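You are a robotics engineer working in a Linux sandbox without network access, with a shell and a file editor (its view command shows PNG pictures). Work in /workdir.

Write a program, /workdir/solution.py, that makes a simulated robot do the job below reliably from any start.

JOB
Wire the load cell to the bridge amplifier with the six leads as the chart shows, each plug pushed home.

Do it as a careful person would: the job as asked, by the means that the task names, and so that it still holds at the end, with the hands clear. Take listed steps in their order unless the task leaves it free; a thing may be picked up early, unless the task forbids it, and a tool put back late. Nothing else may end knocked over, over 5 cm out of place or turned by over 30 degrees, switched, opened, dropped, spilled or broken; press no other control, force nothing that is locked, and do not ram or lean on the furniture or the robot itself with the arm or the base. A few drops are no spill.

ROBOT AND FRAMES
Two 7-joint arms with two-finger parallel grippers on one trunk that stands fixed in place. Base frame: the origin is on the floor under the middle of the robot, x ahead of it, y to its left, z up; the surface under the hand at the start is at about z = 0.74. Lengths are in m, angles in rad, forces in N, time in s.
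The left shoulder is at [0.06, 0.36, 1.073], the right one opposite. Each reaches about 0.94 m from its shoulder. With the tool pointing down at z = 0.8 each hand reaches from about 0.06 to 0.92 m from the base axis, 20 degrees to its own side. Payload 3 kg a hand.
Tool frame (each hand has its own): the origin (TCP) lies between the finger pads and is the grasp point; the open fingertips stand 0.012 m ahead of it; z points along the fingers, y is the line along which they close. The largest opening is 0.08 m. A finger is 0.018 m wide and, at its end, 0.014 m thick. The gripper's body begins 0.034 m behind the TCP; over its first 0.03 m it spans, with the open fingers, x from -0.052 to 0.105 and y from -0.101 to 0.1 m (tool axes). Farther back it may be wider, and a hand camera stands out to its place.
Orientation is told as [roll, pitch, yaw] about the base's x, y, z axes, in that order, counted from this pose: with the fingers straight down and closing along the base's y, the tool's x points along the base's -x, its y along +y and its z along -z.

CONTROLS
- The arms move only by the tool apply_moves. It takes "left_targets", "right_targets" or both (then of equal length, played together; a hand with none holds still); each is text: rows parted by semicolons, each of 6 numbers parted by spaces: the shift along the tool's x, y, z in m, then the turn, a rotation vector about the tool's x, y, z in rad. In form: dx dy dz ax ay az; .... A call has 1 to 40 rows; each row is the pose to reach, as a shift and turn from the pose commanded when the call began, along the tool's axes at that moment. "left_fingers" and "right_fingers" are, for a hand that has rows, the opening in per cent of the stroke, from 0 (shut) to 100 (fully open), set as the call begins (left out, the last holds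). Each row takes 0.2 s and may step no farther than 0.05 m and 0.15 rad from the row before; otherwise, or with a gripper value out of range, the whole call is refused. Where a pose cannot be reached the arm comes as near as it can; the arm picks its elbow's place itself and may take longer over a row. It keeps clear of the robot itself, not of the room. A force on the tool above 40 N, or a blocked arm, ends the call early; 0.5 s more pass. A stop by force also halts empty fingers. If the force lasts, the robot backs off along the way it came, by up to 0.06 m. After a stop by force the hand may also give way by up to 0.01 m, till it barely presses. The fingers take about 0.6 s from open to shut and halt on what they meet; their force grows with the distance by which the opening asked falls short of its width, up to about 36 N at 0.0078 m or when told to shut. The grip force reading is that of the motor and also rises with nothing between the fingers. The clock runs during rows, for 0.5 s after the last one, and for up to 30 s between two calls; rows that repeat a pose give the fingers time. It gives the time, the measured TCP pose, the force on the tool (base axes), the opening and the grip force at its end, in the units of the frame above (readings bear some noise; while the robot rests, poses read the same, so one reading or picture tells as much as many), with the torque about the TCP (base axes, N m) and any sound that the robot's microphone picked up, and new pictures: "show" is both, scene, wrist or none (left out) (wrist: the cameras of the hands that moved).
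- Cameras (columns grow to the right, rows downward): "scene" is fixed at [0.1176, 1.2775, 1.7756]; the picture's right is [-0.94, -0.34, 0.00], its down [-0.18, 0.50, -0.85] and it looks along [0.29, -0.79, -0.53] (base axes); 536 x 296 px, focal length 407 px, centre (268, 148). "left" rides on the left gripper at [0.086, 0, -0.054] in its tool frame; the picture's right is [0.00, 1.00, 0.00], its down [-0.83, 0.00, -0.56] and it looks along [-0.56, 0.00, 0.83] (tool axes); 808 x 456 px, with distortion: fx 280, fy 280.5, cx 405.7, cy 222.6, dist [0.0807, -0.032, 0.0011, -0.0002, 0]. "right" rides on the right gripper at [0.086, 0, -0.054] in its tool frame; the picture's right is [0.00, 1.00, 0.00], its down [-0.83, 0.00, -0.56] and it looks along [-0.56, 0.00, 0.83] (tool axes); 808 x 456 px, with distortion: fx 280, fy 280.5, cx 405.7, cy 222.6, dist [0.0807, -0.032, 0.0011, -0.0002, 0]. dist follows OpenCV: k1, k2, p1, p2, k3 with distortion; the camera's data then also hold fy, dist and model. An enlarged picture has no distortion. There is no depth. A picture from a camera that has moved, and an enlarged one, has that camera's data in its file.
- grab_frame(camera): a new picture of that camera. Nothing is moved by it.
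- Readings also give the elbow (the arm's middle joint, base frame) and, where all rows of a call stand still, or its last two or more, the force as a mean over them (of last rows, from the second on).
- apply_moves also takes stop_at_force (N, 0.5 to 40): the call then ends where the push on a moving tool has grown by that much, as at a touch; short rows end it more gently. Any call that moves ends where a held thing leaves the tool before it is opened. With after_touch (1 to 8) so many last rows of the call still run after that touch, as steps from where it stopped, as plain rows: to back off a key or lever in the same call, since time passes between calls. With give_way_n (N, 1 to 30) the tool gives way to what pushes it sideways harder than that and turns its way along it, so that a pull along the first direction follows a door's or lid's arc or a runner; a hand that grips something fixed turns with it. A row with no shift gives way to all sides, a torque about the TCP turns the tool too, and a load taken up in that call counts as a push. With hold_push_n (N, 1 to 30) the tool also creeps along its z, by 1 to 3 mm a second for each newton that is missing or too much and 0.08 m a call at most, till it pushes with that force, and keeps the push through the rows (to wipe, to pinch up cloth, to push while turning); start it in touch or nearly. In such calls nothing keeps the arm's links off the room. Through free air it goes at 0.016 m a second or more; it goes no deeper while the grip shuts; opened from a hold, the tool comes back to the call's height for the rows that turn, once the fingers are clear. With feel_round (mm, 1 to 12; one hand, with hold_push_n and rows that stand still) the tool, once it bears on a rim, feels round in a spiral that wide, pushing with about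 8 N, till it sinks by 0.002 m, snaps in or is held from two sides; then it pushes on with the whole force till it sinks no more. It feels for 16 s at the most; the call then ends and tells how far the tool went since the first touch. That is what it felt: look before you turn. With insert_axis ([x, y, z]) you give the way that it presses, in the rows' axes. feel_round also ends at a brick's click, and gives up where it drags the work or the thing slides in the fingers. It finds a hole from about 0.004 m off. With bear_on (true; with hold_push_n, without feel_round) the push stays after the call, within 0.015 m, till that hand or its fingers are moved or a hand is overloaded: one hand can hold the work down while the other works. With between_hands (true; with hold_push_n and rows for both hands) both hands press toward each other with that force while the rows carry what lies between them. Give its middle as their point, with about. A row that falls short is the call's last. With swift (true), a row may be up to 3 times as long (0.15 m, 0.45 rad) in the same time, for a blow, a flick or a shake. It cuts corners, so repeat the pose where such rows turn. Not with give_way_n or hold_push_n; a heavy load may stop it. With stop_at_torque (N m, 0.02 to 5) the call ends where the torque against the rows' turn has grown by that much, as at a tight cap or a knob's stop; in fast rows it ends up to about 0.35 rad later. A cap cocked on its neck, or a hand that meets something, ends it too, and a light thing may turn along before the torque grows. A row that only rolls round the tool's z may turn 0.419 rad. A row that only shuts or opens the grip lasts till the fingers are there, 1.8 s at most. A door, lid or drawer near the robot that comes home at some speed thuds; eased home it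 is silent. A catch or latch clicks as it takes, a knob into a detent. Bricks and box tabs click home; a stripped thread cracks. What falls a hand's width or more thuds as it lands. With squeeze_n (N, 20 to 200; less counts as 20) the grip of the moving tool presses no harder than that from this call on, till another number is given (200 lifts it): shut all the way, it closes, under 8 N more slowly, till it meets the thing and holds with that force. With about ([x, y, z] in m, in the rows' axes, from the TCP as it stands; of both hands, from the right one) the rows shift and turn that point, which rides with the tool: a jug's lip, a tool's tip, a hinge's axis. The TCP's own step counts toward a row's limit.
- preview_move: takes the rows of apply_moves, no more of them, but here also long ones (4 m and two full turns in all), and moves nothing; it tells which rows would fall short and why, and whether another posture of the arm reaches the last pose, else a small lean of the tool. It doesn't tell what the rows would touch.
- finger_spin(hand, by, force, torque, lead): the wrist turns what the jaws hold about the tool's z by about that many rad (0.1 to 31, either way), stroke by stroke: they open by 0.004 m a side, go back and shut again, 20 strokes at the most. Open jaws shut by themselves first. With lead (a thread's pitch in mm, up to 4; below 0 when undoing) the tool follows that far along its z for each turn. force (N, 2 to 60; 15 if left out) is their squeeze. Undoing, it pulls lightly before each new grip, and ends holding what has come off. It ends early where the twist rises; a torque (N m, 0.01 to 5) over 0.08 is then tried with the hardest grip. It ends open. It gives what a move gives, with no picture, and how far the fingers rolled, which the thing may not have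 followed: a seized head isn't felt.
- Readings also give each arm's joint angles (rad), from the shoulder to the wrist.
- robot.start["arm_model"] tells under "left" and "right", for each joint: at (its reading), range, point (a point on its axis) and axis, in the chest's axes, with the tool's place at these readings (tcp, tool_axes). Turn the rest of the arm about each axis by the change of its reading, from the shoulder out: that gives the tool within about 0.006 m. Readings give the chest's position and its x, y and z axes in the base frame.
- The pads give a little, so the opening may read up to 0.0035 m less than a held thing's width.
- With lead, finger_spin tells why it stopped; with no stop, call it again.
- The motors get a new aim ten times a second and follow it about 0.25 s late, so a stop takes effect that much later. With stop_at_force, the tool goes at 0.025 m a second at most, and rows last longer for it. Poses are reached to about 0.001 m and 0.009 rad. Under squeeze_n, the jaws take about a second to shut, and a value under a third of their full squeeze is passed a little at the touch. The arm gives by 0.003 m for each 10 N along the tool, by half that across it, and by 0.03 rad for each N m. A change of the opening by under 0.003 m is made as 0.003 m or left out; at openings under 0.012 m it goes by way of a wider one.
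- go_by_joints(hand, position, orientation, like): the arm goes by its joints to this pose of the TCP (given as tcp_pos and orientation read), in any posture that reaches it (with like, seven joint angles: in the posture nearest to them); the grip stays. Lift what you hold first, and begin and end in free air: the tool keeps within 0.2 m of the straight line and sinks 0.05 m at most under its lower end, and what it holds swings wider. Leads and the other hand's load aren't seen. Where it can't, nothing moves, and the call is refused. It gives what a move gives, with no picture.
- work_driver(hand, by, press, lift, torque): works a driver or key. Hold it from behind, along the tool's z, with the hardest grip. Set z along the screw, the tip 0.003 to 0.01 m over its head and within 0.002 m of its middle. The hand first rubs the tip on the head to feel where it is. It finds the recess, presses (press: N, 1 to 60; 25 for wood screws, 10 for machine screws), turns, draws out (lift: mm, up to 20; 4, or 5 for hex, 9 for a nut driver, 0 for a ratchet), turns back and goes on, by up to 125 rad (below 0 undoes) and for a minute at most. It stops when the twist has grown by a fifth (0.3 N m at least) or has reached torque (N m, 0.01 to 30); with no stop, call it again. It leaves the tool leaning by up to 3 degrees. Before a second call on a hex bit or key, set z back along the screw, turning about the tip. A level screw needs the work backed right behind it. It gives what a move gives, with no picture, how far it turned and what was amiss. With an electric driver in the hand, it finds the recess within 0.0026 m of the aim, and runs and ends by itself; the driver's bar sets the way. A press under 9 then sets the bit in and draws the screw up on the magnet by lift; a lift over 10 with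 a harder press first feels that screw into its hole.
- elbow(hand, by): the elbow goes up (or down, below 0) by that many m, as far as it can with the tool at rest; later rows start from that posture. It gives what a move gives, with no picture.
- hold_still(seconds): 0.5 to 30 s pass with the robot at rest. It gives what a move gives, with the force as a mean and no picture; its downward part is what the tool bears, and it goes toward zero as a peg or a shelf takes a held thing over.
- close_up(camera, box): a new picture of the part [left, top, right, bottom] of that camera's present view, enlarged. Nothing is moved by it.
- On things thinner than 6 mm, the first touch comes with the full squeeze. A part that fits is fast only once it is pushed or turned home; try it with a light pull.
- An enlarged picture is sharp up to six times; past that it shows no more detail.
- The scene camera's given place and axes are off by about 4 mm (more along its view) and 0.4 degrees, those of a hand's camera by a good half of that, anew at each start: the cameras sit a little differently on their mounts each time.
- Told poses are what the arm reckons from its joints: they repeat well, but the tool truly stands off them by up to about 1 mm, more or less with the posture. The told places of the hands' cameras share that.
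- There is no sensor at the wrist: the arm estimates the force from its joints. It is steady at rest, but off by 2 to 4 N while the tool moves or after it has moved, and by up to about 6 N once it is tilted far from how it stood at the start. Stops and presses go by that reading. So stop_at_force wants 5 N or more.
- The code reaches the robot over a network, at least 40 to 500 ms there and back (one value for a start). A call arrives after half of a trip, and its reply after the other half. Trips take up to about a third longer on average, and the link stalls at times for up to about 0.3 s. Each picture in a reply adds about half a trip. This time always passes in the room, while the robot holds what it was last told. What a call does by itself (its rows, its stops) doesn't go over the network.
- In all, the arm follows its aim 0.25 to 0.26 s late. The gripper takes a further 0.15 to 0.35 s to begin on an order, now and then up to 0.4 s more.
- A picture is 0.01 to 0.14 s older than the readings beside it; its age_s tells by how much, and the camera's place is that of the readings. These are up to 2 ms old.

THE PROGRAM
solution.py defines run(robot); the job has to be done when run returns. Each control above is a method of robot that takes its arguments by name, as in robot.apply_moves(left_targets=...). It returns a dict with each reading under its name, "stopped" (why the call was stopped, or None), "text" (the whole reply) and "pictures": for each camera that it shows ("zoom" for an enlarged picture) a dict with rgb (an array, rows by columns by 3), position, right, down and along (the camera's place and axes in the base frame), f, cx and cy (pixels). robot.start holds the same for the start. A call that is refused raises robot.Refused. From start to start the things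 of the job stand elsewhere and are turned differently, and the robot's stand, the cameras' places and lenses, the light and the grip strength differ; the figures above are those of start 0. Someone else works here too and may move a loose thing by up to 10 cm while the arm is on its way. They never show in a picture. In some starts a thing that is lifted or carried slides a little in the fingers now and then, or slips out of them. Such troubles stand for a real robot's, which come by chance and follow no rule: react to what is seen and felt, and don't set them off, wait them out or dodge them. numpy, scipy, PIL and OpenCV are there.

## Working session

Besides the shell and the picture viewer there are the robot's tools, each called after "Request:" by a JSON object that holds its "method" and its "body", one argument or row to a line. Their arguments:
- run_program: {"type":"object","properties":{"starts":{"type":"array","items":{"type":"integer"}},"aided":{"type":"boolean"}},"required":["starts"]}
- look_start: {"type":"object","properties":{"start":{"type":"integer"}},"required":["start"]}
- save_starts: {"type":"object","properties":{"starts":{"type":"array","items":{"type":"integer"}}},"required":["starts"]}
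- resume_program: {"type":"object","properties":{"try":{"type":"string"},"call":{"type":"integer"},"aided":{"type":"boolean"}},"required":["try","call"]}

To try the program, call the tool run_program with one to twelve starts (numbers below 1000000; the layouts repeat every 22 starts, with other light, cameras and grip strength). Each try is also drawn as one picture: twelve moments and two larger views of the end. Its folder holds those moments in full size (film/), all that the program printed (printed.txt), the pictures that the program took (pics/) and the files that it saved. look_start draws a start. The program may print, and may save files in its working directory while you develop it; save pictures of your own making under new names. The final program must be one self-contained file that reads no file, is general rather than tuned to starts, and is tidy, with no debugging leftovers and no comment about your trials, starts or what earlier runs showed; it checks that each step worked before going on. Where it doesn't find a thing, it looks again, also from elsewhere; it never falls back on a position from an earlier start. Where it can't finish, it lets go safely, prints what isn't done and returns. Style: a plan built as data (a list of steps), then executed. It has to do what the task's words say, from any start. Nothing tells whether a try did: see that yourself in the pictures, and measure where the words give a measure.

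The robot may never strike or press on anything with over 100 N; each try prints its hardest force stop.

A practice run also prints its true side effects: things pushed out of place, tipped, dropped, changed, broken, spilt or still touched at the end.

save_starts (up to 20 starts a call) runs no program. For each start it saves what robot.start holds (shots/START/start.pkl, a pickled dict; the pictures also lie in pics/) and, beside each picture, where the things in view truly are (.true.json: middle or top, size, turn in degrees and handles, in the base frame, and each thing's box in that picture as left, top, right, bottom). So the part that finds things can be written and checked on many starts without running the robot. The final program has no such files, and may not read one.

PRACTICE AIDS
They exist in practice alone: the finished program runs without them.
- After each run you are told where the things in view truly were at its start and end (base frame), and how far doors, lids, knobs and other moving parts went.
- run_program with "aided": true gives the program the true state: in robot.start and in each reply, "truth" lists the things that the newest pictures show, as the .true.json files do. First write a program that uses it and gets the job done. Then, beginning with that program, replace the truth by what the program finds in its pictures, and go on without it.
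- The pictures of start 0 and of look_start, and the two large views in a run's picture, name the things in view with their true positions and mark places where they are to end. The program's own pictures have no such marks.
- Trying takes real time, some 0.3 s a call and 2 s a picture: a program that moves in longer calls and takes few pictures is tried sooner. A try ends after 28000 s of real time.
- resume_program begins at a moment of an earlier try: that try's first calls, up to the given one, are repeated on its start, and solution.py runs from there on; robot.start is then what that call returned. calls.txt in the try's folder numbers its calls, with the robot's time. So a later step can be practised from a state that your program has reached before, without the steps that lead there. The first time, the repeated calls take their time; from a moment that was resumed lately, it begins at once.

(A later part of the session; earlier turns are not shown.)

```bash
cd /workdir && cat src/60_grips.py src/40_leads.py
```

```text
# ---------------------------------------------------------------- where the hand can take hold

TILT = rad(30)              # leans the gripper's body away from the panels
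GRIP_BEHIND = 0.009         # from the middle of a plug's body back to the tool's origin
GRIP_HEIGHT = 0.0101        # from a gripped plug's axis up to the tool's origin
TRAVEL = BENCH + 0.14       # height at which a hand clears the instruments
HOIST = BENCH + 0.52        # height at which a lead that is held by one plug hangs free
OVERHANG = 0.05             # how far a cord stands out from the fingers before it hangs down
HOOK = 0.12                 # a lead that lies across a cord this near the held plug is carried along
RIGHTMOST = -0.47           # keeps a low hand away from the oven
PARKED = {hand: pose([0.52, 0.47 * SIDE[hand], 1.10]) for hand in HANDS}

# Where the tool touches an instrument to lean it (in the instrument's frame), and its yaw and tilt there.
TIPPING_HOLDS = {("cell", 1): ((0.021, 0.012, 0.107), 0.0, rad(45)),
                 ("cell", -1): ((0.0765, 0.007, 0.113), rad(20), rad(33)),
                 ("amplifier", 1): ((-0.015, -0.015, 0.097), 0.0, rad(45))}


def cloud(low, high):
    axes = [np.linspace(a, b, int((b - a) / 0.012) + 2) for a, b in zip(low, high)]
    return np.stack(np.meshgrid(*axes), -1).reshape(-1, 3)


# Fingers, slide rail, body, connector, camera and flange of a hand, in its tool frame.
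HAND = np.concatenate([cloud([-0.01, -0.026, -0.034], [0.01, 0.026, 0.0]), cloud([-0.02, -0.1, -0.05], [0.02, 0.1, -0.034]),
                       cloud([-0.03, -0.103, -0.12], [0.03, 0.103, -0.06]), cloud([-0.052, -0.016, -0.08], [-0.03, 0.016, -0.044]),
                       cloud([0.075, -0.016, -0.064], [0.088, 0.016, -0.046]), cloud([0.075, -0.016, -0.08], [0.105, 0.016, -0.064]),
                       cloud([-0.052, -0.03, -0.12], [-0.03, 0.03, -0.09])])


def hand_points(target):
    return target[:3] + HAND @ attitude(*target[3:]).T


@dataclass
class Grip:
    """A way to take hold of a lead. The plug that is meant lies `tail` along the cord, ahead unless `backward`."""
    hand: str
    pose: np.ndarray
    opening: float
    plug: Plug
    cost: float
    tail: float = 0.0
    backward: bool = False
    skew: float = 0.0


def lowest(tilt):
    """Height of the tool's origin with the fingertips just off the bench."""
    return BENCH + 0.012 * np.cos(tilt) + 0.009 * abs(np.sin(tilt)) + 0.0008


def plug_pose(plug, backward=False, tilt=TILT, skew=0.0):
    place = plug.centre if backward else plug.at(-GRIP_BEHIND)
    return pose([*place[:2], lowest(tilt)], plug.yaw + np.pi * backward + skew, tilt)


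def socket_pose(box, index, lie=np.zeros(4)):
    """The tool's pose with its plug home in a socket. `lie` is the plug's shift and pitch against a good grip."""
    axes = attitude(box.yaw, TILT - lie[3]) @ attitude(0, TILT).T
    middle = box.sockets()[index] - BODY / 2 * box.inward
    return pose(middle - axes @ (lie[:3] + [GRIP_BEHIND, 0, -GRIP_HEIGHT]), box.yaw, TILT - lie[3])


def tipping_poses(box, way):
    """Poses in which shut fingers come to an instrument, and lean it backward (1) or forward (-1) on two feet."""
    touch, yaw, tilt = TIPPING_HOLDS[box.name, way]
    pivot = np.array([BOX_DEPTH / 2 + way * 0.041, 0, 0])
    ahead = np.array([way, 0, 0])
    places = [touch - 0.007 * ahead, touch + 0.003 * ahead,
              pivot + Rotation.from_euler("y", way * rad(12)).apply(touch - pivot) + 0.004 * ahead]
    return [pose(box.world(place), box.yaw + yaw, tilt) for place in places]


def pushing_pose(box, leftward, distance):
    """The pose in which shut fingers, flat on a panel, have pushed one end of the instrument back this far."""
    return pose(box.at(distance - 0.0106, leftward, 0.038), box.yaw - max(distance, 0) / (2 * leftward), rad(41))


def overhung(points, ends):
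    """How deep points lie within the V, with a margin, in which a lead falls that hangs between these two ends."""
    half, leftward = np.linalg.norm(ends[0] - ends[1]) / 2, unit(ends[0] - ends[1])
    aside, out = ((points - np.mean(ends, 0)) @ way for way in (leftward, np.cross(UP, leftward)))
    depth = np.sqrt(max((CORD_LENGTH / 2) ** 2 - half ** 2, 0))
    flank = unit([depth, half - 0.03])
    return np.minimum(depth + 0.01 - out, 0.04 - flank[0] * (abs(aside) - half) - flank[1] * out)


def finger_ground(target, inner, opening):
    """The patches of bench on which the fingers come down and close."""
    ahead, aside = np.meshgrid(np.linspace(-0.010, 0.011, 12), np.linspace(inner, opening / 2 + 0.016, 10))
    aside = np.array([aside, -aside])
    return target[:3] + ahead[..., None] * heading(target[3]) + aside[..., None] * heading(target[3] + np.pi / 2)


class Planner:
    """Chooses grips and free spots from a survey. `anchors` tells where the leads that are plugged in are held."""

    def __init__(self, hands, boxes, survey, bench, anchors, tried):
        self.hands, self.boxes, self.survey, self.bench = hands, boxes, survey, bench
        self.anchors, self.tried = anchors, tried
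        self.clutter, self.overlaps = survey.clutter(), list(survey.overlaps())
        self.bodies = wider_than(self.clutter > 0.55, 5)
        self.off_boxes = np.min([box.distance(survey.grid) for box in boxes.values()], 0)
        behind = survey.grid[..., 0] > min(box.middle[0] for box in boxes.values()) + 0.05
        self.off_others = ndimage.distance_transform_edt(bench | ~behind | (self.off_boxes < 0.04)) * survey.step

    def room(self, target):
        """The least gap between a hand at this pose and the things that stand on the bench."""
        points = hand_points(target)
        inside = points.clip(self.survey.grid[0, 0], self.survey.grid[-2, -2])
        return min(self.survey.sample(self.off_others, inside).min() - 0.008, *(box.distance(points).min() for box in self.boxes.values()))

    def strain(self, hand, target):
        """From 0 for an easy pose of the arm to 1 and more for one that it cannot be trusted to reach."""
        twist = abs(wrap(target[3] - self.hands.bearing(hand, target) + SIDE[hand] * rad(45)))
        slack = self.hands.slack(hand, target)
        wrist = target[:3] - 0.1 * attitude(*target[3:])[:, 2]
        apart = np.linalg.norm((wrist - PARKED[OTHER[hand]][:3])[:2])
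        return max((0.09 - slack) / 0.08, (slack - 0.38) / 0.06, (twist - rad(115)) / rad(40),
                   (0.16 - self.hands.wrist_play(hand, target)) / 0.12, (0.30 - apart) / 0.05, 0)

    def litter(self, layer, target, inner, opening):
        """The share of the fingers' ground that is covered; what lies at its outer edge is only nudged aside."""
        covered = self.survey.sample(layer, finger_ground(target, inner, opening)) > 0.35
        return np.average(covered.mean((0, 2)), weights=[1] * 7 + [0.6, 0.3, 0.15])

    def girth(self, colour, target, opening):
        """How much of a lead's colour lies between the open fingers, as a width."""
        ahead, aside = np.meshgrid(np.linspace(-0.011, 0.011, 8), np.linspace(-1, 1, 21) * (opening / 2 + 0.002))
        between = target[:3] + ahead[..., None] * heading(target[3]) + aside[..., None] * heading(target[3] + np.pi / 2)
        return self.survey.sample(self.survey.shares[colour], between).mean() * np.ptp(aside)

    def crossing(self, plug):
        """The leads that lie across a plug or against it."""
        axis = np.linspace(plug.at(-0.016), plug.at(0.026), 22)[:, None]
        aside = np.array([[1], [-1]]) * heading(plug.yaw + np.pi / 2)
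        return [colour for colour, share in self.survey.shares.items()
                if self.survey.sample(share, axis + (0.014 if colour == plug.colour else 0.008) * aside).max() > 0.45]

    def free_run(self, plug):
        """How far from a plug the nearest other lead lies across its cord."""
        places = [place for _, lower, place in self.overlaps if lower == plug.colour and unit(plug.at(0.02) - place) @ heading(plug.yaw) > 0.85]
        return min((np.linalg.norm(place - plug.centre) for place in places), default=CORD_LENGTH)

    def slipping_out(self, grip):
        """Poses that draw a held plug ahead, as far as there is room, till no lead lies across its cord near it."""
        plug, run = grip.plug, self.free_run(grip.plug)
        ways = np.arange(0, HOOK + 0.07 - run, 0.02) if run < HOOK and not grip.tail else []
        return list(takewhile(lambda target: self.passable(grip.hand, [target]) and self.within_cord(plug.colour, 0.05, [target]),
                              (shifted(grip.pose, 0.012 * UP + way * heading(plug.yaw)) for way in ways)))

    def within_cord(self, colour, tail, poses):
        """Whether a lead that is held `tail` from its loose plug reaches these poses from its other end."""
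        return colour not in self.anchors or all(
            np.linalg.norm(target[:3] - self.anchors[colour]) < CORD_LENGTH - 1.15 * tail for target in poses)

    def grips(self, target, opening, plug, cost, **kind):
        room = self.room(target)
        if room < 0.004:
            return []
        cost += 100 * max(0.012 - room, 0) + 4 * (self.litter(self.bodies, target, opening / 2 + 0.002, opening) > 0)
        cost += 1.5 * sum(grip.plug.colour == plug.colour and np.linalg.norm((grip.pose - target)[:2]) < 0.012 for grip in self.tried)
        return [Grip(hand, self.hands.unwound(hand, target), opening, plug, cost + self.strain(hand, target), **kind)
                for hand in HANDS if self.strain(hand, target) < 1]

    def plug_grips(self, plug, backward=False):
        doubt = 25 * max(0.5 - plug.score, 0) + sum(2.5 if colour in self.anchors else 0.6 for colour in self.crossing(plug))
        grips = []
        for tilt in (0.0, rad(25)) if backward else (TILT,):
            for skew, opening in ((0, 0.018), (rad(20), 0.025), (rad(-20), 0.025)):
                target = plug_pose(plug, backward, tilt, skew)
                cost = 30 * self.litter(self.clutter, target, opening / 2, opening) + backward + 2 * abs(skew)
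                grips += self.grips(target, opening, plug, cost + doubt, backward=backward, skew=skew)
        if (run := self.free_run(plug)) < HOOK:
            for grip in grips:
                grip.cost += 0.5 + 1.5 * (run + 0.02 * len(self.slipping_out(grip)[1:]) < HOOK)
        return grips

    def cord_grips(self, plug):
        points, yaws = self.survey.cord(plug.colour)
        tails = along_cord(plug.centre, points)
        others, fork, grips = self.survey.clutter(but=plug.colour), first_fork(points, tails), []
        strand = np.percentile([self.girth(plug.colour, pose(point, yaw), 0.016) for point, yaw in zip(points, yaws)] or [1], 15)
        for point, yaw, tail in zip(points, yaws, tails):
            if not (0.04 < tail < 0.33 and self.within_cord(plug.colour, tail, [point + max(tail + 0.04, 0.14) * UP])):
                continue
            nearer = points[np.where(np.linalg.norm(points - point, axis=1) < 0.022, tails, np.inf).argmin()]
            yaw += np.pi * ((nearer - point) @ heading(yaw) < 0)
            for skew, opening in ((0, 0.016), (rad(35), 0.028), (rad(-35), 0.028)):
                for backward in (False, True):
                    target = pose([*point[:2], lowest(rad(10))], yaw + skew + np.pi * backward, rad(10))
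                    litter = self.litter(others, target, 0, opening) + self.litter(self.clutter, target, opening / 2, opening)
                    doubled = max(self.girth(plug.colour, target, opening) * np.cos(skew) / strand - 1.3, 0)
                    cost = 1.5 + 30 * litter + 8 * doubled + 5 * tail + abs(skew) / 2 + 2.5 * (tail > fork)
                    grips += self.grips(target, opening, plug, cost, tail=tail, backward=backward)
        return grips

    def any_grips(self, plug):
        return self.plug_grips(plug) + self.plug_grips(plug, backward=True) + self.cord_grips(plug)

    def curl(self, plug, other):
        """To which side of a plug (1 is left) the bend in its cord brings the lead's other plug."""
        points, _ = self.survey.cord(plug.colour)
        halfway = points[abs(along_cord(plug.centre, points) - 0.235) < 0.015]
        bend = halfway.mean(0) if len(halfway) else plug.at(-0.22)
        return 1 if np.cross(plug.centre - bend, other.centre - bend)[2] > 0 else -1

    def pinning(self, plugs):
        """Name of the instrument under which the cord between these two plugs vanishes, or None."""
        points, _ = self.survey.cord(plugs[0].colour)
        traced = np.isfinite([along_cord(plug.centre, points) for plug in plugs])
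        gaps = {name: box.distance(points[traced.any(0)]).min(initial=1) for name, box in self.boxes.items()}
        name = min(gaps, key=gaps.get)
        stretched = np.linalg.norm(plugs[0].centre - plugs[1].centre) > 0.8 * CORD_LENGTH
        return name if gaps[name] < 0.03 and not traced.all(0).any() and not stretched else None

    def drawing_out(self, grip, other, box):
        """Poses from and to which a pinned lead is drawn till it is stretched, and one from which to put it down."""
        start = shifted(grip.pose, 0.02 * UP)

        def best(origin, places, scores):
            for index in np.argsort(-scores)[:np.isfinite(scores).sum()]:
                end = pose([*places[index, :2], start[2]], *start[3:])
                if end[0] > 0.36 and end[1] < 0.6 and self.passable(grip.hand, np.linspace(origin, end, 9)[2:]):
                    return end
            raise Setback(f"there is no room to draw out the {other.colour} lead")

        ways = np.array([heading(yaw) for yaw in np.arange(0, 2 * np.pi, rad(3))])
        end = best(start, other.centre + (0.42 - grip.tail) * ways, ways @ (heading(other.yaw) - box.inward))
        places = np.concatenate([other.centre + (length - grip.tail) * ways for length in (0.42, 0.38, 0.34, 0.3, 0.26)])
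        plugs = places + grip.plug.centre - grip.pose[:3]
        inland = self.survey.sample(ndimage.distance_transform_edt(self.bench) * self.survey.step, plugs) > 0.07
        scores = self.survey.sample(self.space(other.colour), plugs).clip(0, 0.05) - 0.3 * np.linalg.norm(places - end[:3], axis=1)
        return start, end, best(end, places, np.where(inland, scores, -np.inf))

    def space(self, colour):
        """How far each place of the bench is from anything but this lead."""
        return ndimage.distance_transform_edt(self.bench & (cv2.blur(self.survey.clutter(but=colour), (3, 3)) < 0.25)) * self.survey.step

    def landings(self, colour, side, near, anchor, drapes=()):
        """Bare places where a plug of this lead may be laid, away from the `drapes`, the best first.

        The plug points ahead or to the `side` to which its cord curls. The cord is to reach `anchor` without crossing it.
        """
        space = self.space(colour)
        spots = self.survey.grid[::8, ::8].reshape(-1, 3)
        away = np.linalg.norm(spots - near, axis=1)
        base = (-0.02 * away - 0.01 * (away < 0.03) - (0.14 - self.survey.sample(self.off_boxes, spots)).clip(0)
                - (0.42 - spots[:, 0]).clip(0) - (spots[:, 0] - 0.68).clip(0) - 0.15 * (abs(spots[:, 1]) - 0.2).clip(0))
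        for ends in drapes:
            base -= (overhung(spots, ends) + 0.04).clip(0) + 0.05 * away / len(drapes)
        found = []
        for yaw in side * rad([58, 32, 0]):
            score = base + np.min([self.survey.sample(space, spots + d * heading(yaw)) for d in (-0.015, 0.015)], 0).clip(0, 0.06)
            if anchor is not None:
                run = (anchor - spots + 0.1 * heading(yaw)) * [1, 1, 0]
                length = np.linalg.norm(run, axis=1)
                beside = 0.1 * side * np.cross(run, heading(yaw))[:, 2] / length
                score -= (length - 0.27).clip(0) + 0.5 * (0.06 - beside).clip(0)
            found += [Plug(colour, spots[i], yaw, score[i]) for i in np.argsort(-score)[:150]]
        for plug in found:
            plug.score -= 0.02 * any(self.hands.wrist_play(hand, plug_pose(plug)) < 0.1 for hand in HANDS)
        return sorted(found, key=lambda plug: -plug.score)

    def passable(self, hand, poses):
        return all(self.strain(hand, target) < 1 and (target[2] > TRAVEL or self.room(target) > 0.01) for target in poses)

    def laying_out(self, grip, side, anchor):
        """Poses that let the free plug of a lead, held by its other plug, touch down and tip over on a bare place."""
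        for plug in self.landings(grip.plug.colour, side, grip.plug.centre, anchor):
            over = pose([*(plug.at(0.04) + OVERHANG * heading(0))[:2], HOIST], 0, TILT)
            poses = [over, shifted(over, -0.13 * heading(plug.yaw) - 0.15 * UP)]
            if self.passable(grip.hand, poses):
                log("landing", plug)
                return poses
        raise Setback(f"there is no room to lay out the {grip.plug.colour} lead")

    def laying_down(self, grip, yaw, side, drapes=()):
        """Poses that lay the plug that a grip is meant for on a bare place, for a hand now turned to `yaw`; or None."""
        colour, overhang = grip.plug.colour, min(grip.tail, OVERHANG)
        for plug in self.landings(colour, side, grip.plug.centre, self.anchors.get(colour), drapes):
            for outward in plug.yaw + (rad([90, -90]) if grip.tail > 0.14 else np.zeros(1)):
                place = plug.at(0.03 * (grip.tail > 0.08)) - overhang * heading(outward)
                over = self.hands.unwound(grip.hand, pose([*place[:2], BENCH + grip.tail + 0.04],
                                                          outward + np.pi * grip.backward, grip.pose[4]))
                down = shifted(over, (overhang - grip.tail) * heading(plug.yaw) + (lowest(over[4]) + 0.002 - over[2]) * UP)
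                if (abs(over[3] - yaw) < rad(190) and self.within_cord(colour, grip.tail, [over, down])
                        and self.passable(grip.hand, [over, down])):
                    log("landing", plug)
                    return over, down
        return None


# ---------------------------------------------------------------- leads on the bench

# Brightness, red over green and blue over green of each lead, as logarithms of its ratio to the mat.
TINTS = {"red": (-0.45, 1.1, 0.0), "blue": (-0.5, -0.3, 0.58), "green": (-0.45, -0.6, -0.43),
         "white": (0.45, 0.13, 0.06), "yellow": (-0.2, 0.3, -1.05), "black": (-1.0, 0.11, 0.05)}


@dataclass
class Plug:
    """A plug lying on the bench: the middle of its body and the heading of its pin."""
    colour: str
    centre: np.ndarray
    yaw: float
    score: float

    def at(self, ahead):
        return self.centre + ahead * heading(self.yaw)


def distinct(plugs):
    """The plugs from the plainest on, without those that were found twice."""
    kept = []
    for plug in sorted(plugs, key=lambda plug: -plug.score):
        if all(min(np.linalg.norm(plug.centre - other.at(d)) for d in (-0.02, -0.01, 0, 0.01)) > 0.009 for other in kept):
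            kept.append(plug)
    return kept


def colour_shares(rgb, mat):
    """For each lead, how much of its colour (0 to 1) the pixels have."""
    ratio = np.log(rgb + 4) - np.log(mat + 4)
    weight = np.array([0.5, 1.0, 1.0], np.float32)
    tint = np.stack([ratio.mean(-1), ratio[..., 0] - ratio[..., 1], ratio[..., 2] - ratio[..., 1]], -1) * weight
    known = np.array(list(TINTS.values()), np.float32) * weight
    length = np.linalg.norm(known, axis=1)
    along = tint @ (known.T / length)
    across = np.sqrt(((tint ** 2).sum(-1, keepdims=True) - along ** 2).clip(0))
    share = np.where((along == along.max(-1, keepdims=True)) & (across < 0.7 * along + 0.05), along / length, 0)
    shares = dict(zip(TINTS, np.moveaxis(share, -1, 0)))
    shares["black"] = (shares["black"] - 0.25) / 0.65
    return {colour: np.ascontiguousarray(share.clip(0, 1), np.float32) for colour, share in shares.items()}


def wider_than(mask, cells):
    disc = cv2.getStructuringElement(cv2.MORPH_ELLIPSE, (cells, cells))
    return cv2.morphologyEx(mask.astype(np.uint8), cv2.MORPH_OPEN, disc) > 0


class Plan:
    """A picture redrawn as a plan of a part of the bench, split into the colours of the leads."""

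    def __init__(self, picture, centre, reach, step):
        self.eye, self.step = picture.position, step
        self.origin = np.asarray(centre[:2]) - reach
        counts = np.round(np.broadcast_to(2 * np.asarray(reach) / step, 2)).astype(int)
        x, y = (self.origin[i] + step * np.arange(counts[i]) for i in (0, 1))
        self.grid = np.stack(np.broadcast_arrays(x[:, None], y[None, :], BENCH + PLUG_RADIUS), -1)
        self.rgb = picture.sample(self.grid)
        self.seen = picture.sample(self.grid, (1 - picture.hidden).astype(np.float32)) > 0.99
        self.slant = np.linalg.norm(self.grid[..., :2] - self.eye[:2], axis=-1) / (self.eye[2] - BENCH)
        self.seen &= self.slant < 1.6
        mat, bulky = self.background()
        self.seen &= ~bulky
        self.shares = {colour: share * self.seen for colour, share in colour_shares(self.rgb, mat).items()}

    def background(self):
        """The colour that the bare mat has all over the plan, and where things bulkier than a lead cover it."""
        stride = max(1, round(0.003 / self.step))
        size = self.rgb.shape[1::-1]
        coarse = cv2.resize(self.rgb, None, fx=1 / stride, fy=1 / stride, interpolation=cv2.INTER_AREA)
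        seen, outward = (cv2.resize(layer.astype(np.float32), coarse.shape[1::-1], interpolation=cv2.INTER_AREA)
                         for layer in (self.seen, np.hypot(self.grid[..., 0] - 0.55, self.grid[..., 1])))
        seen = seen > 0.99
        central = seen & (outward < outward[seen].min(initial=1) + 0.3)
        ratio = np.log(coarse + 4) - np.log(np.median(coarse[central], axis=0) + 4 if central.any() else 1)
        bare = seen & (np.ptp(ratio, axis=-1) < 0.09) & (abs(ratio.mean(-1)) < 0.7)
        nearest = ndimage.distance_transform_edt(~bare, return_distances=False, return_indices=True)
        smooth = cv2.medianBlur(coarse[tuple(nearest)].astype(np.uint8), 15).astype(np.float32)
        bulky = ndimage.binary_propagation(wider_than(~bare, 13), mask=wider_than(~bare, 7))
        return cv2.resize(smooth, size), cv2.resize(bulky.astype(np.uint8), size) > 0

    def sample(self, layer, points):
        cells = (np.asarray(points)[..., :2] - self.origin) / self.step
        return ndimage.map_coordinates(layer, np.moveaxis(cells, -1, 0), order=1, output=np.float32)

    def outline_score(self, colour, poses):
        """How well the outline of a plug's body fits the colour at each pose (x, y, yaw)."""
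        poses = np.atleast_2d(poses)
        ahead = np.stack([np.cos(poses[:, 2]), np.sin(poses[:, 2])], -1)[:, None]
        aside = ahead[..., ::-1] * [-1, 1]
        lean = (poses[:, None, :2] - self.eye[:2]) / (self.eye[2] - BENCH - PLUG_RADIUS)
        lean_ahead, lean_aside = ((lean * axis).sum(-1, keepdims=True) for axis in (ahead, aside))
        stretch = np.hypot(1, lean_aside)
        flank = PLUG_RADIUS * (stretch * aside + lean_ahead * lean_aside / stretch * ahead)
        run = np.linspace(-0.4, 0.4, 9)[:, None] * BODY * ahead
        arc = np.linspace(-0.8, 0.8, 4)[:, None]
        cap = BODY / 2 * ahead + PLUG_RADIUS * (np.sin(arc) * aside + np.cos(arc) * np.sign(lean_ahead) * lean)
        edge = np.concatenate([run + flank, run - flank, cap, -cap[:, [0, 3, 0, 3]]], 1) + poses[:, None, :2]
        out = np.concatenate([np.repeat(way, n, 1) for way, n in ((aside, 9), (-aside, 9), (ahead, 4), (-ahead, 4))], 1)
        gaps = np.array([0.6, 1.3])[:, None, None, None] * (0.001 + self.step)
        inside, outside, beyond = (self.sample(self.shares[colour], edge + way * out).mean(0)
                                   for way in (-gaps, gaps, gaps + 2.5 * PLUG_RADIUS))
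        sides, past_twin = ((inside - other)[:, :18].reshape(-1, 2, 9).mean(2) for other in (outside, beyond))
        ends = (inside - outside)[:, 18:].mean(1)
        sleeve = self.sample(self.shares[colour], poses[:, :2] - (BODY / 2 + SLEEVE) * ahead[:, 0])
        paired = 0.8 * np.min([*past_twin.T, sides.max(1), ends, sleeve], 0)      # the other plug may lie alongside
        return 0.525 * np.maximum(sides.min(1), paired) + 0.175 * sides.max(1) + 0.3 * ends

    def best_outline(self, colour, poses):
        nudges = np.stack(np.meshgrid(*[[-1, 0, 1]] * 3), -1).reshape(-1, 3) * [0.001, 0.001, 0.06]
        for scale in (1, 1, 0.5, 0.5, 0.25, 0.25, 0.12):
            scores = self.outline_score(colour, poses)
            x, y, yaw = poses[scores.argmax()]
            poses = np.array([x, y, yaw]) + scale * nudges
        return Plug(colour, np.array([x, y, BENCH + PLUG_RADIUS]) + 0.0005 * heading(yaw), wrap(yaw), scores.max())

    def tail(self, colour, centre, yaw):
        """How plainly a sleeve and a cord leave the body towards `yaw`."""
        run = np.linspace(0.004, 0.034, 16)[:, None, None]
        bend = np.linspace(-12, 12, 25)[:, None] * run ** 2
        points = centre + (BODY / 2 + run) * heading(yaw) + bend * heading(yaw + np.pi / 2)
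        return (self.sample(self.shares[colour], points).sum(0) / self.sample(self.seen, points).sum(0).clip(7)).max()

    def plugs(self, colour):
        """The plugs of this colour that the plan shows, the plainest first."""
        size = round(0.010 / self.step) | 1
        around = np.stack(np.meshgrid(np.linspace(-0.009, 0.009, 7), [-0.006, -0.002, 0, 0.002, 0.006],
                                      np.arange(0, 2 * np.pi, rad(10))), -1).reshape(-1, 3)
        ahead, aside, yaw = around.T
        around = np.stack([ahead * np.cos(yaw) - aside * np.sin(yaw), ahead * np.sin(yaw) + aside * np.cos(yaw), yaw], -1)
        found = []
        for row, column in peaks(cv2.blur(self.shares[colour], (size, size)), 0.4, 2 * size + 1)[:40]:
            plug = self.best_outline(colour, around + self.grid[row, column] * [1, 1, 0])
            before, behind = (self.tail(colour, plug.centre, plug.yaw + turn) for turn in (0, np.pi))
            if before > behind:
                plug = self.best_outline(colour, np.array([[*plug.at(d)[:2], plug.yaw + np.pi] for d in np.linspace(-0.005, 0.005, 11)]))
            if plug.score > 0.25 and max(before, behind) > 0.15:
                found.append(plug)
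        return distinct(found)


class Survey:
    """What several plans of the whole bench show together."""

    def __init__(self, plans):
        self.plans, self.grid, self.step, self.sample = plans, plans[0].grid, plans[0].step, plans[0].sample
        best = np.argmin([np.where(plan.seen, plan.slant, np.inf) for plan in plans], 0)
        self.seen = np.any([plan.seen for plan in plans], 0)
        self.shares = {colour: np.choose(best, [plan.shares[colour] for plan in plans]) for colour in COLOURS}

    def plugs(self, colour):
        return distinct([plug for plan in self.plans for plug in plan.plugs(colour)])

    def clutter(self, but=None):
        return np.max([share for colour, share in self.shares.items() if colour != but], 0)

    def cord(self, colour):
        """Points along a lead's cord, and the cord's heading at each."""
        share = cv2.GaussianBlur(self.shares[colour], (0, 0), 0.002 / self.step)
        dx, dy = np.gradient(share)
        (dxx, dxy), dyy = np.gradient(dx), np.gradient(dy, axis=1)
        cells = np.argwhere((share > 0.15) & (share > 0.93 * cv2.dilate(share, np.ones((3, 3), np.uint8))))
        _, picked = np.unique(cells // round(0.007 / self.step), axis=0, return_index=True)
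        cells = tuple(cells[picked].T)
        return self.grid[cells], 0.5 * np.arctan2(2 * dxy[cells], dxx[cells] - dyy[cells])

    def passing(self, colour, place):
        """How plainly a cord shows on both sides of a place, and where it is faintest in between."""
        run, aside = (steps[..., None] for steps in np.meshgrid(np.linspace(-0.014, 0.014, 29), np.linspace(-0.005, 0.005, 11)))
        lines = np.concatenate([place + run * heading(yaw) + aside * heading(yaw + np.pi / 2) for yaw in np.arange(0, np.pi, rad(7.5))])
        shares = self.sample(self.shares[colour], lines)
        return np.minimum(shares[:, :7].mean(1), shares[:, -7:].mean(1)).max(), shares[:, 2:-2].min(1).max()

    def overlaps(self):
        """The upper lead, the lower lead and the place of each crossing."""
        near = {colour: cv2.GaussianBlur(share, (0, 0), 0.004 / self.step) for colour, share in self.shares.items()}
        for pair in combinations(COLOURS, 2):
            for row, column in peaks(near[pair[0]] * near[pair[1]], 0.004, 13):
                beside, between = np.transpose([self.passing(colour, self.grid[row, column]) for colour in pair])
                for lower in np.flatnonzero((between < 0.3 * beside) & (beside.min() > 0.2)):
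                    yield pair[1 - lower], pair[lower], self.grid[row, column]


def along_cord(start, points):
    """The way from `start` to each point by short hops between points."""
    chain = np.r_[[start], points]
    hops = np.linalg.norm(chain[:, None] - chain[None], axis=-1)
    return shortest_path(np.where(hops < 0.022, hops, 0), indices=0)[1:]


def first_fork(points, ways):
    """The way along a cord to where it first meets itself, so that its strands cannot be told apart."""
    for way in np.arange(0.04, CORD_LENGTH, 0.005):
        level = points[abs(ways - way) < 0.006]
        if len(level) and np.linalg.norm(np.ptp(level, axis=0)) > 0.024:
            return way - 0.03
    return CORD_LENGTH
```

```bash
cd /workdir && cat src/10_head.py src/20_picture.py src/30_box.py src/50_hands.py
```

```text
"""Wire the load cell to the bridge amplifier with the six leads of the hook-up chart."""

from dataclasses import dataclass, replace
from itertools import combinations, permutations, takewhile

import cv2
import numpy as np
from scipy import ndimage
from scipy.optimize import least_squares
from scipy.sparse.csgraph import shortest_path
from scipy.spatial.transform import Rotation

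# The hook-up chart (load cell socket, lead, amplifier socket) and the panels' labels from left to right.
CHART = [("1", "red", "EXC+"), ("2", "blue", "SEN+"), ("3", "green", "SIG+"),
         ("4", "white", "SIG-"), ("5", "yellow", "SEN-"), ("6", "black", "EXC-")]
LABELS = {"cell": ["1", "2", "3", "4", "5", "6"],
          "amplifier": ["EXC+", "EXC-", "SEN+", "SEN-", "SIG+", "SIG-"]}
COLOURS = [colour for _, colour, _ in CHART]

# Sizes of the things, in m.
BENCH = 0.74
BOX_WIDTH, BOX_DEPTH = 0.236, 0.10
BOX_HEIGHT = {"cell": 0.083, "amplifier": 0.107}
SOCKET_PITCH, SOCKET_HEIGHT, SOCKET_RADIUS = 0.037, 0.040, 0.0093
PIN, BODY, SLEEVE = 0.013, 0.030, 0.008
PLUG_RADIUS, CORD_LENGTH = 0.006, 0.45

HANDS = ("left", "right")
UP = np.array([0.0, 0.0, 1.0])
FINGERS_DOWN = np.diag([-1.0, 1.0, -1.0])
CAMERA_MOUNT = np.array([0.0857, 0.0, -0.0547])
CAMERA_AXES = np.array([[0.0, 1.0, 0.0], [-0.8268, 0.0, -0.5624], [-0.5624, 0.0, 0.8268]])
STROKE = 0.08
rad = np.radians


def unit(v):
    return np.asarray(v, float) / np.linalg.norm(v)


def heading(yaw):
    return np.array([np.cos(yaw), np.sin(yaw), 0.0])


def wrap(angle):
    return (angle + np.pi) % (2 * np.pi) - np.pi


def attitude(yaw, tilt=0.0, roll=0.0):
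    """Tool axes with the camera trailing the heading `yaw` and the fingers swung ahead by `tilt`."""
    return Rotation.from_euler("yxz", [-tilt, roll, yaw]).as_matrix() @ FINGERS_DOWN


# ---------------------------------------------------------------- pictures

class Picture:
    """A camera picture with the geometry that ties it to the base frame."""

    def __init__(self, data, error=np.zeros(6), tool=np.eye(3)):
        """`error` is the camera's shift and turn on its mount, along the axes `tool`."""
        self.rgb = np.asarray(data["rgb"], np.float32)
        self.axes = Rotation.from_rotvec(tool @ error[3:]).apply([data["right"], data["down"], data["along"]])
        self.position = np.asarray(data["position"], float) + tool @ error[:3]
        self.hidden = np.zeros(self.rgb.shape[:2], np.uint8)
        self.f = np.array([data["f"], data.get("fy") or data["f"]], float)
        self.centre = np.array([data["cx"], data["cy"]], float)
        self.dist = np.zeros(5) if data.get("dist") is None else np.asarray(data["dist"], float)
        self.size = np.array(self.rgb.shape[1::-1])

    def pixels(self, points):
        """Pixel of each point; points that the lens cannot see fall far outside the picture."""
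        local = (np.asarray(points, float) - self.position) @ self.axes.T
        depth = np.maximum(local[..., 2], 1e-4)
        x, y = local[..., 0] / depth, local[..., 1] / depth
        r2 = x * x + y * y
        if self.dist.any():
            k1, k2, p1, p2, k3 = self.dist
            gain = 1 + r2 * (k1 + r2 * (k2 + r2 * k3))
            x, y = (x * gain + 2 * p1 * x * y + p2 * (r2 + 2 * x * x),
                    y * gain + p1 * (r2 + 2 * y * y) + 2 * p2 * x * y)
        return np.where((r2 < 3.0)[..., None], np.stack([x, y], -1) * self.f + self.centre, -1e4)

    def slide(self, points, origin, normal):
        """The points moved along their lines of sight into a plane."""
        sight = np.asarray(points, float) - self.position
        return self.position + sight * ((origin - self.position) @ normal / (sight @ normal))[..., None]

    def shows(self, points, margin=1):
        pixels = self.pixels(points)
        return ((pixels >= margin) & (pixels <= self.size - 1 - margin)).all(-1)

    def sample(self, points, layer=None):
        """Colours (or values of `layer`) at a two-dimensional array of points; 0 outside the picture."""
        return cv2.remap(self.rgb if layer is None else layer, self.pixels(points).astype(np.float32),
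                         None, cv2.INTER_LINEAR)

    def hide(self, corners):
        """Mark what lies behind the convex body with these corners as not seen."""
        blend = np.linspace(0, 1, 9)[:, None, None, None]
        pixels = self.pixels(corners[:, None] * blend + corners[None, :] * (1 - blend)).reshape(-1, 2)
        pixels = pixels[pixels[:, 0] > -9e3]
        if len(pixels) > 2:
            cv2.fillConvexPoly(self.hidden, cv2.convexHull(pixels.round().astype(np.int32)), 1)


def corners(low, high):
    return np.array([[x, y, z] for x in (low[0], high[0]) for y in (low[1], high[1]) for z in (low[2], high[2])])


def tool_pose(data):
    """Place and axes of the tool whose camera took this (not enlarged) picture."""
    axes = np.array([data["right"], data["down"], data["along"]]).T @ CAMERA_AXES
    return np.asarray(data["position"]) - axes @ CAMERA_MOUNT, axes


def mount_error(data, opening):
    """How a hand camera sits on its mount, from where it sees the edges of the finger pads."""
    picture, (place, axes) = Picture(data), tool_pose(data)
    shade = np.log(cv2.GaussianBlur(picture.rgb.mean(-1), (0, 0), 0.7) + 10)
    offsets = np.arange(-21, 21.1, 0.25)
    shifts = np.stack(np.meshgrid(offsets, offsets), -1).reshape(-1, 1, 2)
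    run = np.linspace(0.001, 0.013, 20)[:, None]
    marks, seen = [], []
    for side in (1, -1):
        corner = np.array([0.009, side * (opening / 2 + 0.0093), -0.0056])
        edges = np.r_[corner + run * [0, 0, 1], corner - [0, side * 0.001, 0] - run * [1, 0, 0]]
        finger, pad = (cv2.remap(shade, (picture.pixels(place + (edges + [0, side * d, 0]) @ axes.T) + shifts)
                                 .astype(np.float32), None, cv2.INTER_LINEAR) for d in (0.0007, -0.0007))
        score = np.sqrt((finger - pad).reshape(len(shifts), 2, -1).mean(-1).clip(0).prod(-1))
        marks.append(place + axes @ corner)
        seen.append(picture.pixels(marks[-1]) + np.average(shifts[:, 0], 0, (score - 0.85 * score.max()).clip(1e-12)))

    def residuals(error):
        return np.r_[(Picture(data, error, axes).pixels(marks) - seen).ravel() / 0.25, error[:3] / 0.002, error[3:] / 0.004]

    return least_squares(residuals, np.zeros(6), x_scale=0.001).x


def peaks(score, least, spacing):
    """Row and column of the local maxima over `least`, the highest first."""
    top = cv2.dilate(score, np.ones((spacing, spacing), np.uint8))
    found = np.argwhere((score >= top) & (score > least))
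    return found[np.argsort(-score[found[:, 0], found[:, 1]])]


# ---------------------------------------------------------------- the two instruments

SOCKET_OFFSETS = (2.5 - np.arange(6)) * SOCKET_PITCH


@dataclass
class Box:
    """An instrument, placed by the middle of its socket row; `yaw` is the heading into its panel.

    `rings` counts the sockets by which it was placed, and `filled` holds those in which a plug may stand.
    """
    name: str
    middle: np.ndarray
    yaw: float
    slope: float = 0.0
    rings: int = 0
    filled: frozenset = frozenset()

    @property
    def inward(self):
        return heading(self.yaw)

    @property
    def leftward(self):
        return heading(self.yaw + np.pi / 2)

    def at(self, inward, leftward, height):
        """A point given from the foot of the panel's middle."""
        foot = np.array([self.middle[0], self.middle[1], BENCH])
        return foot + inward * self.inward + leftward * self.leftward + height * UP

    def world(self, points):
        return self.at(0, 0, 0) + np.asarray(points) @ np.array([self.inward, self.leftward, UP])

    def local(self, points):
        return (np.asarray(points) - self.at(0, 0, 0)) @ np.array([self.inward, self.leftward, UP]).T

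    def sockets(self):
        return self.middle + SOCKET_OFFSETS[:, None] * (self.leftward + self.slope * UP)

    def blocks(self):
        """Low and high corners, in the box's frame, of the blocks that it is made of."""
        case = ([0, -BOX_WIDTH / 2, 0], [BOX_DEPTH, BOX_WIDTH / 2, BOX_HEIGHT[self.name]])
        plugs = [np.array([[-BODY - SLEEVE, -0.007, -0.007], [0, 0.007, 0.006]]) + [0, SOCKET_OFFSETS[index], SOCKET_HEIGHT]
                 for index in self.filled]
        if self.name == "cell":
            return np.array([case, ([0.037, -0.06, 0], [0.063, 0.09, 0.12]), ([0.02, -0.075, 0], [0.08, -0.013, 0.122]), *plugs])
        return np.array([case, ([-0.013, -0.104, 0.074], [0, -0.082, 0.098]), *plugs])

    def distance(self, points):
        local = self.local(points)
        return np.min([np.linalg.norm(np.maximum(low - local, local - high).clip(0), axis=-1) for low, high in self.blocks()], 0)


def socket_template(name, step):
    offsets = np.arange(-0.012, 0.01201, step)
    radius = np.hypot(*np.meshgrid(offsets, offsets))
    disc, panel = (1.0, 0.25) if name == "cell" else (0.5, 1.0)
    shade = np.select([radius < 0.0023, radius < SOCKET_RADIUS - 0.0008, radius < SOCKET_RADIUS], [0.2, disc, 0.15], panel)
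    return cv2.GaussianBlur(shade.astype(np.float32), (0, 0), 1.0)


def find_box(picture, name):
    """Search a picture for a whole row of six sockets of this instrument."""
    step, level = 0.001, np.array([0, 0, BENCH + SOCKET_HEIGHT])
    template = socket_template(name, step)
    ys, zs = np.arange(-0.6, 0.6, step), level[2] + np.arange(-0.024, 0.0241, step)
    spots = []
    for x in np.arange(0.60, 0.98, 0.015):
        grid = np.stack(np.broadcast_arrays(x, ys[None, :], zs[:, None]), -1)
        strip = picture.sample(grid)
        score = cv2.matchTemplate(strip[..., :2].mean(-1), template, cv2.TM_CCOEFF_NORMED)
        for row, column in peaks(score, 0.55, 15):
            patch = strip[row:row + len(template), column:column + len(template)]
            panel = np.median(patch[:, [0, -1]].reshape(-1, 3), axis=0)
            if patch.sum(-1).min() > 0 and (panel[2] > 1.4 * panel[0]) == (name == "cell"):
                spot = grid[row + len(template) // 2, column + len(template) // 2]
                spots.append([*picture.slide(spot, level, UP), score[row, column]])
    if len(spots) < 6:
        return None
    spots = np.array(spots)
    apart = np.linalg.norm(spots[:, None, :3] - spots[None, :, :3], axis=-1)
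    spots = spots[~((apart < 0.012) & (spots[None, :, 3] > spots[:, None, 3])).any(1)]
    best, best_score = None, 3.0
    for first in spots[:, :3]:
        for last in spots[:, :3]:
            span = first - last
            if abs(np.linalg.norm(span) / (5 * SOCKET_PITCH) - 1) > 0.09 or span[1] < 1.5 * abs(span[0]):
                continue
            miss = np.linalg.norm(np.linspace(first, last, 6)[:, None] - spots[None, :, :3], axis=-1)
            score = np.where(miss < 0.004, spots[:, 3], 0).max(1).sum()
            if score > best_score:
                scale = 5 * SOCKET_PITCH / np.linalg.norm(span)
                middle = picture.position + ((first + last) / 2 - picture.position) * scale
                best, best_score = Box(name, middle, np.arctan2(-span[0], span[1])), score
    return best


def vacant(picture, box, index):
    """Whether the picture plainly shows this socket with no plug in it."""
    socket, offsets = box.sockets()[index], np.arange(-9, 10) * 0.001
    patch = picture.sample(socket + offsets[None, :, None] * box.leftward + offsets[:, None, None] * UP)
    likeness = cv2.matchTemplate(patch[..., :2].mean(-1), socket_template(box.name, 0.001)[5:-5, 5:-5], cv2.TM_CCOEFF_NORMED).max()
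    hidden = unit(picture.slide(socket - BODY * box.inward, socket, box.inward) - socket)
    beside = np.cross(hidden, box.inward)
    panel = picture.sample(socket + np.array([[0.011 * hidden, 0.013 * hidden], [0.0125 * beside, -0.0125 * beside]]))
    return likeness - np.ptp(np.log(panel.mean(1) + 8), axis=0).max() > 0.42


def find_ring(picture, box, guess, reach):
    """Middle of the socket ring near `guess` on the panel, or None; a plug may hide a part of it."""
    step = 0.00025
    offsets = np.arange(-reach - 0.012, reach + 0.012, step)
    grid = guess + offsets[None, :, None] * box.leftward + offsets[:, None, None] * UP
    if not picture.shows(guess + 0.011 * np.array([box.leftward, -box.leftward, UP, -UP])).all():
        return None
    colour = np.log(cv2.GaussianBlur(picture.sample(grid), (0, 0), 1.2) + 8)
    panel = colour[..., 2] - colour[..., 0] if box.name == "cell" else colour.mean(-1)
    slope = np.stack(np.gradient(panel)[::-1], -1)
    slope /= np.linalg.norm(slope, axis=-1, keepdims=True) + 0.02
    span = np.arange(-44, 45) * step
    outward = np.stack(np.meshgrid(span, span), -1)
    radius = np.linalg.norm(outward, axis=-1, keepdims=True) + 1e-9
    weight = np.exp(-0.5 * ((radius - SOCKET_RADIUS) / 0.0003) ** 2)
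    score = cv2.matchTemplate(slope.astype(np.float32), (outward / radius * weight / weight.sum()).astype(np.float32),
                              cv2.TM_CCORR)
    if score.max() < 0.3:
        return None
    row, column = ndimage.center_of_mass(np.maximum(score - 0.85 * score.max(), 0))
    return guess + (offsets[44] + column * step) * box.leftward + (offsets[44] + row * step) * UP


def fit_box(box, picture, reach=0.006):
    """The box's place fitted to the socket rings that the picture shows near it, or None."""
    rings = {index: ring for index, socket in enumerate(box.sockets()) if (ring := find_ring(picture, box, socket, reach)) is not None}
    if len(rings) < 3:
        return None

    def misses(x):
        sockets = Box(box.name, x[:3], x[3], x[4]).sockets()
        return np.array([np.cross(unit(ring - picture.position), sockets[index] - picture.position) for index, ring in rings.items()])

    def residuals(x):
        return np.r_[misses(x).ravel() / 0.0002, (x[2] - BENCH - SOCKET_HEIGHT) / 0.001, x[4] / 0.003]

    x = least_squares(residuals, np.r_[box.middle, box.yaw, box.slope], loss="soft_l1", x_scale=0.001).x
    fitting = int((np.linalg.norm(misses(x), axis=1) < 0.001).sum())
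    return Box(box.name, x[:3], x[3], x[4], fitting) if fitting >= 3 else None


# ---------------------------------------------------------------- the robot

SIDE = {"left": 1, "right": -1}
OTHER = {"left": "right", "right": "left"}
UPPER_ARM, FOREARM = 0.3266, 0.3928


class Setback(Exception):
    """A step did not work out, and may be tried again."""


def pose(place, yaw=0.0, tilt=0.0, roll=0.0):
    return np.array([*place, yaw, tilt, roll], float)


def shifted(start, shift):
    return start + np.r_[shift, 0, 0, 0]


def camera_pose(place, yaw, tilt):
    """The tool's pose that brings its camera to a place."""
    return pose(place - attitude(yaw, tilt) @ CAMERA_MOUNT, yaw, tilt)


class Hands:
    """Moves and pictures. A pose is x, y, z, yaw, tilt and roll; the yaw counts the wrist's whole turn."""

    def __init__(self, robot):
        self.robot, self.reply, self.heard = robot, robot.start, ""
        chest = np.array(robot.start["chest position"])
        self.shoulder = {hand: chest + robot.start["arm_model"][hand]["point"][0] for hand in HANDS}
        self.mount = {hand: mount_error(robot.start["pictures"][hand], self.opening(hand)) for hand in HANDS}

    def opening(self, hand):
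        return self.reply[hand + "_grip_width"]

    def holds(self, hand):
        return 0.001 < self.opening(hand) < 0.014

    def twisted(self, hand):
        return abs(self.reply[hand + "_joint angles"][2]) > 0.7

    def force(self, hand):
        return np.array(self.reply[hand + "_wrist_force"])

    def bearing(self, hand, place):
        return np.arctan2(*(place[:2] - self.shoulder[hand][:2])[::-1])

    def pose(self, hand):
        place = np.array(self.reply[hand + "_tcp_pos"])
        tilt, roll, yaw = Rotation.from_euler("xyz", self.reply[hand + "_orientation"]).as_euler("yxz")
        wrist = self.bearing(hand, place) + SIDE[hand] * self.reply[hand + "_joint angles"][6]
        return pose(place, wrist + wrap(yaw - wrist), -tilt, roll)

    def unwound(self, hand, target):
        """The same pose with its yaw counted from the middle of the wrist's range."""
        middle = self.bearing(hand, target) - SIDE[hand] * rad(45)
        return pose(target[:3], middle + wrap(target[3] - middle), *target[4:])

    def span(self, hand, target):
        """The line from shoulder to wrist at this pose: its length, and its angle to the fingers."""
        axis = attitude(*target[3:])[:, 2]
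        arm = target[:3] - 0.207 * axis - self.shoulder[hand]
        across = np.linalg.norm(np.cross(arm, axis)) - 0.088
        return np.hypot(across, arm @ axis), np.arctan2(across, arm @ axis)

    def slack(self, hand, target):
        """How far the arm is from being stretched out at this pose."""
        return UPPER_ARM + FOREARM - self.span(hand, target)[0]

    def wrist_play(self, hand, target):
        """How much farther the wrist could bend back at this pose."""
        length, angle = self.span(hand, target)
        cosine = (length ** 2 + FOREARM ** 2 - UPPER_ARM ** 2) / (2 * length * FOREARM)
        return angle - np.arccos(min(cosine, 1)) + 0.365

    @staticmethod
    def rows(start, poses):
        axes = attitude(*start[3:])
        steps = [np.r_[(p[:3] - start[:3]) @ axes, Rotation.from_matrix(axes.T @ attitude(*p[3:])).as_rotvec()] for p in poses]
        return "; ".join(" ".join(f"{value:.5f}" for value in step) for step in steps)

    @staticmethod
    def path(start, waypoints, speed):
        poses = []
        for first, last in zip([start, *waypoints], waypoints):
            count = max(np.linalg.norm(last[:3] - first[:3]) / (0.2 * speed), np.linalg.norm(last[3:] - first[3:]) / 0.13, 1)
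            poses.extend(np.linspace(first, last, int(np.ceil(count)) + 1)[1:])
        return poses

    def call(self, control, **arguments):
        self.reply = getattr(self.robot, control)(**arguments)
        self.heard += "".join(line for line in self.reply["text"].splitlines() if line.startswith("heard"))

    def move_both(self, routes, speed=0.22, opening=None, **options):
        """Take each hand through its waypoints; tells whether nothing stopped them."""
        starts = {hand: self.pose(hand) for hand in routes}
        paths = {hand: self.path(starts[hand], route or [starts[hand]], speed) for hand, route in routes.items()}
        count = max(map(len, paths.values()))
        for first in range(0, count, 40):
            for hand, path in paths.items():
                poses = (path + [path[-1]] * (count - len(path)))[first:first + 40]
                options[hand + "_targets"] = self.rows(starts[hand], poses)
                starts[hand] = poses[-1]
                if opening is not None:
                    options[hand + "_fingers"] = 100 * opening / STROKE
            self.call("apply_moves", **options)
            if self.reply["stopped"]:
                return False
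        return True

    def move(self, hand, *waypoints, **options):
        return self.move_both({hand: waypoints}, **options)

    def crowded(self, hand, *waypoints):
        """Whether the other arm is in the way of this move."""
        return "other arm" in self.robot.preview_move(**{hand + "_targets": self.rows(self.pose(hand), waypoints)})["text"]

    def untwist(self, hand, target):
        """Go to a pose through free air and arrive in the posture that the arm began in, if there is such a way."""
        try:
            self.call("go_by_joints", hand=hand, position=target[:3].tolist(), orientation=[0.0, -float(target[4]), float(target[3])],
                      like=self.robot.start[hand + "_joint angles"])
        except self.robot.Refused:
            log("refused", hand, target, self.reply[hand + "_joint angles"])
            return False
        return True

    def picture(self, hand, around=None):
        """A picture by this hand's camera, enlarged to the points `around` if there are any."""
        if around is None:
            data = self.robot.grab_frame(camera=hand)["pictures"][hand]
        else:
            data = self.robot.close_up(camera=hand, box=self.frame(hand, around))["pictures"]["zoom"]
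        place, axes = self.pose(hand)[:3], attitude(*self.pose(hand)[3:])
        picture = Picture({**data, "position": place + axes @ CAMERA_MOUNT}, self.mount[hand], axes)
        for side in (1, -1):
            finger = np.r_[corners([-0.01, -0.001, -0.006], [0.01, 0.016, 0.012]), corners([-0.012, 0, -0.04], [0.012, 0.028, -0.02])]
            picture.hide(place + (finger + [0, self.opening(hand) / 2, 0]) * [1, side, 1] @ axes.T)
        return picture

    def frame(self, hand, points):
        """The box round these points in the present view of a hand's camera."""
        place, axes = self.pose(hand)[:3], attitude(*self.pose(hand)[3:])
        right, down, along = CAMERA_AXES @ axes.T
        view = Picture({**self.robot.start["pictures"][hand], "position": place + axes @ CAMERA_MOUNT,
                        "right": right, "down": down, "along": along})
        pixels = view.pixels(points)
        pixels = pixels[pixels[:, 0] > -9e3].clip(0, view.size - 1)
        return [int(value) for value in (*pixels.min(0), *pixels.max(0))]
```

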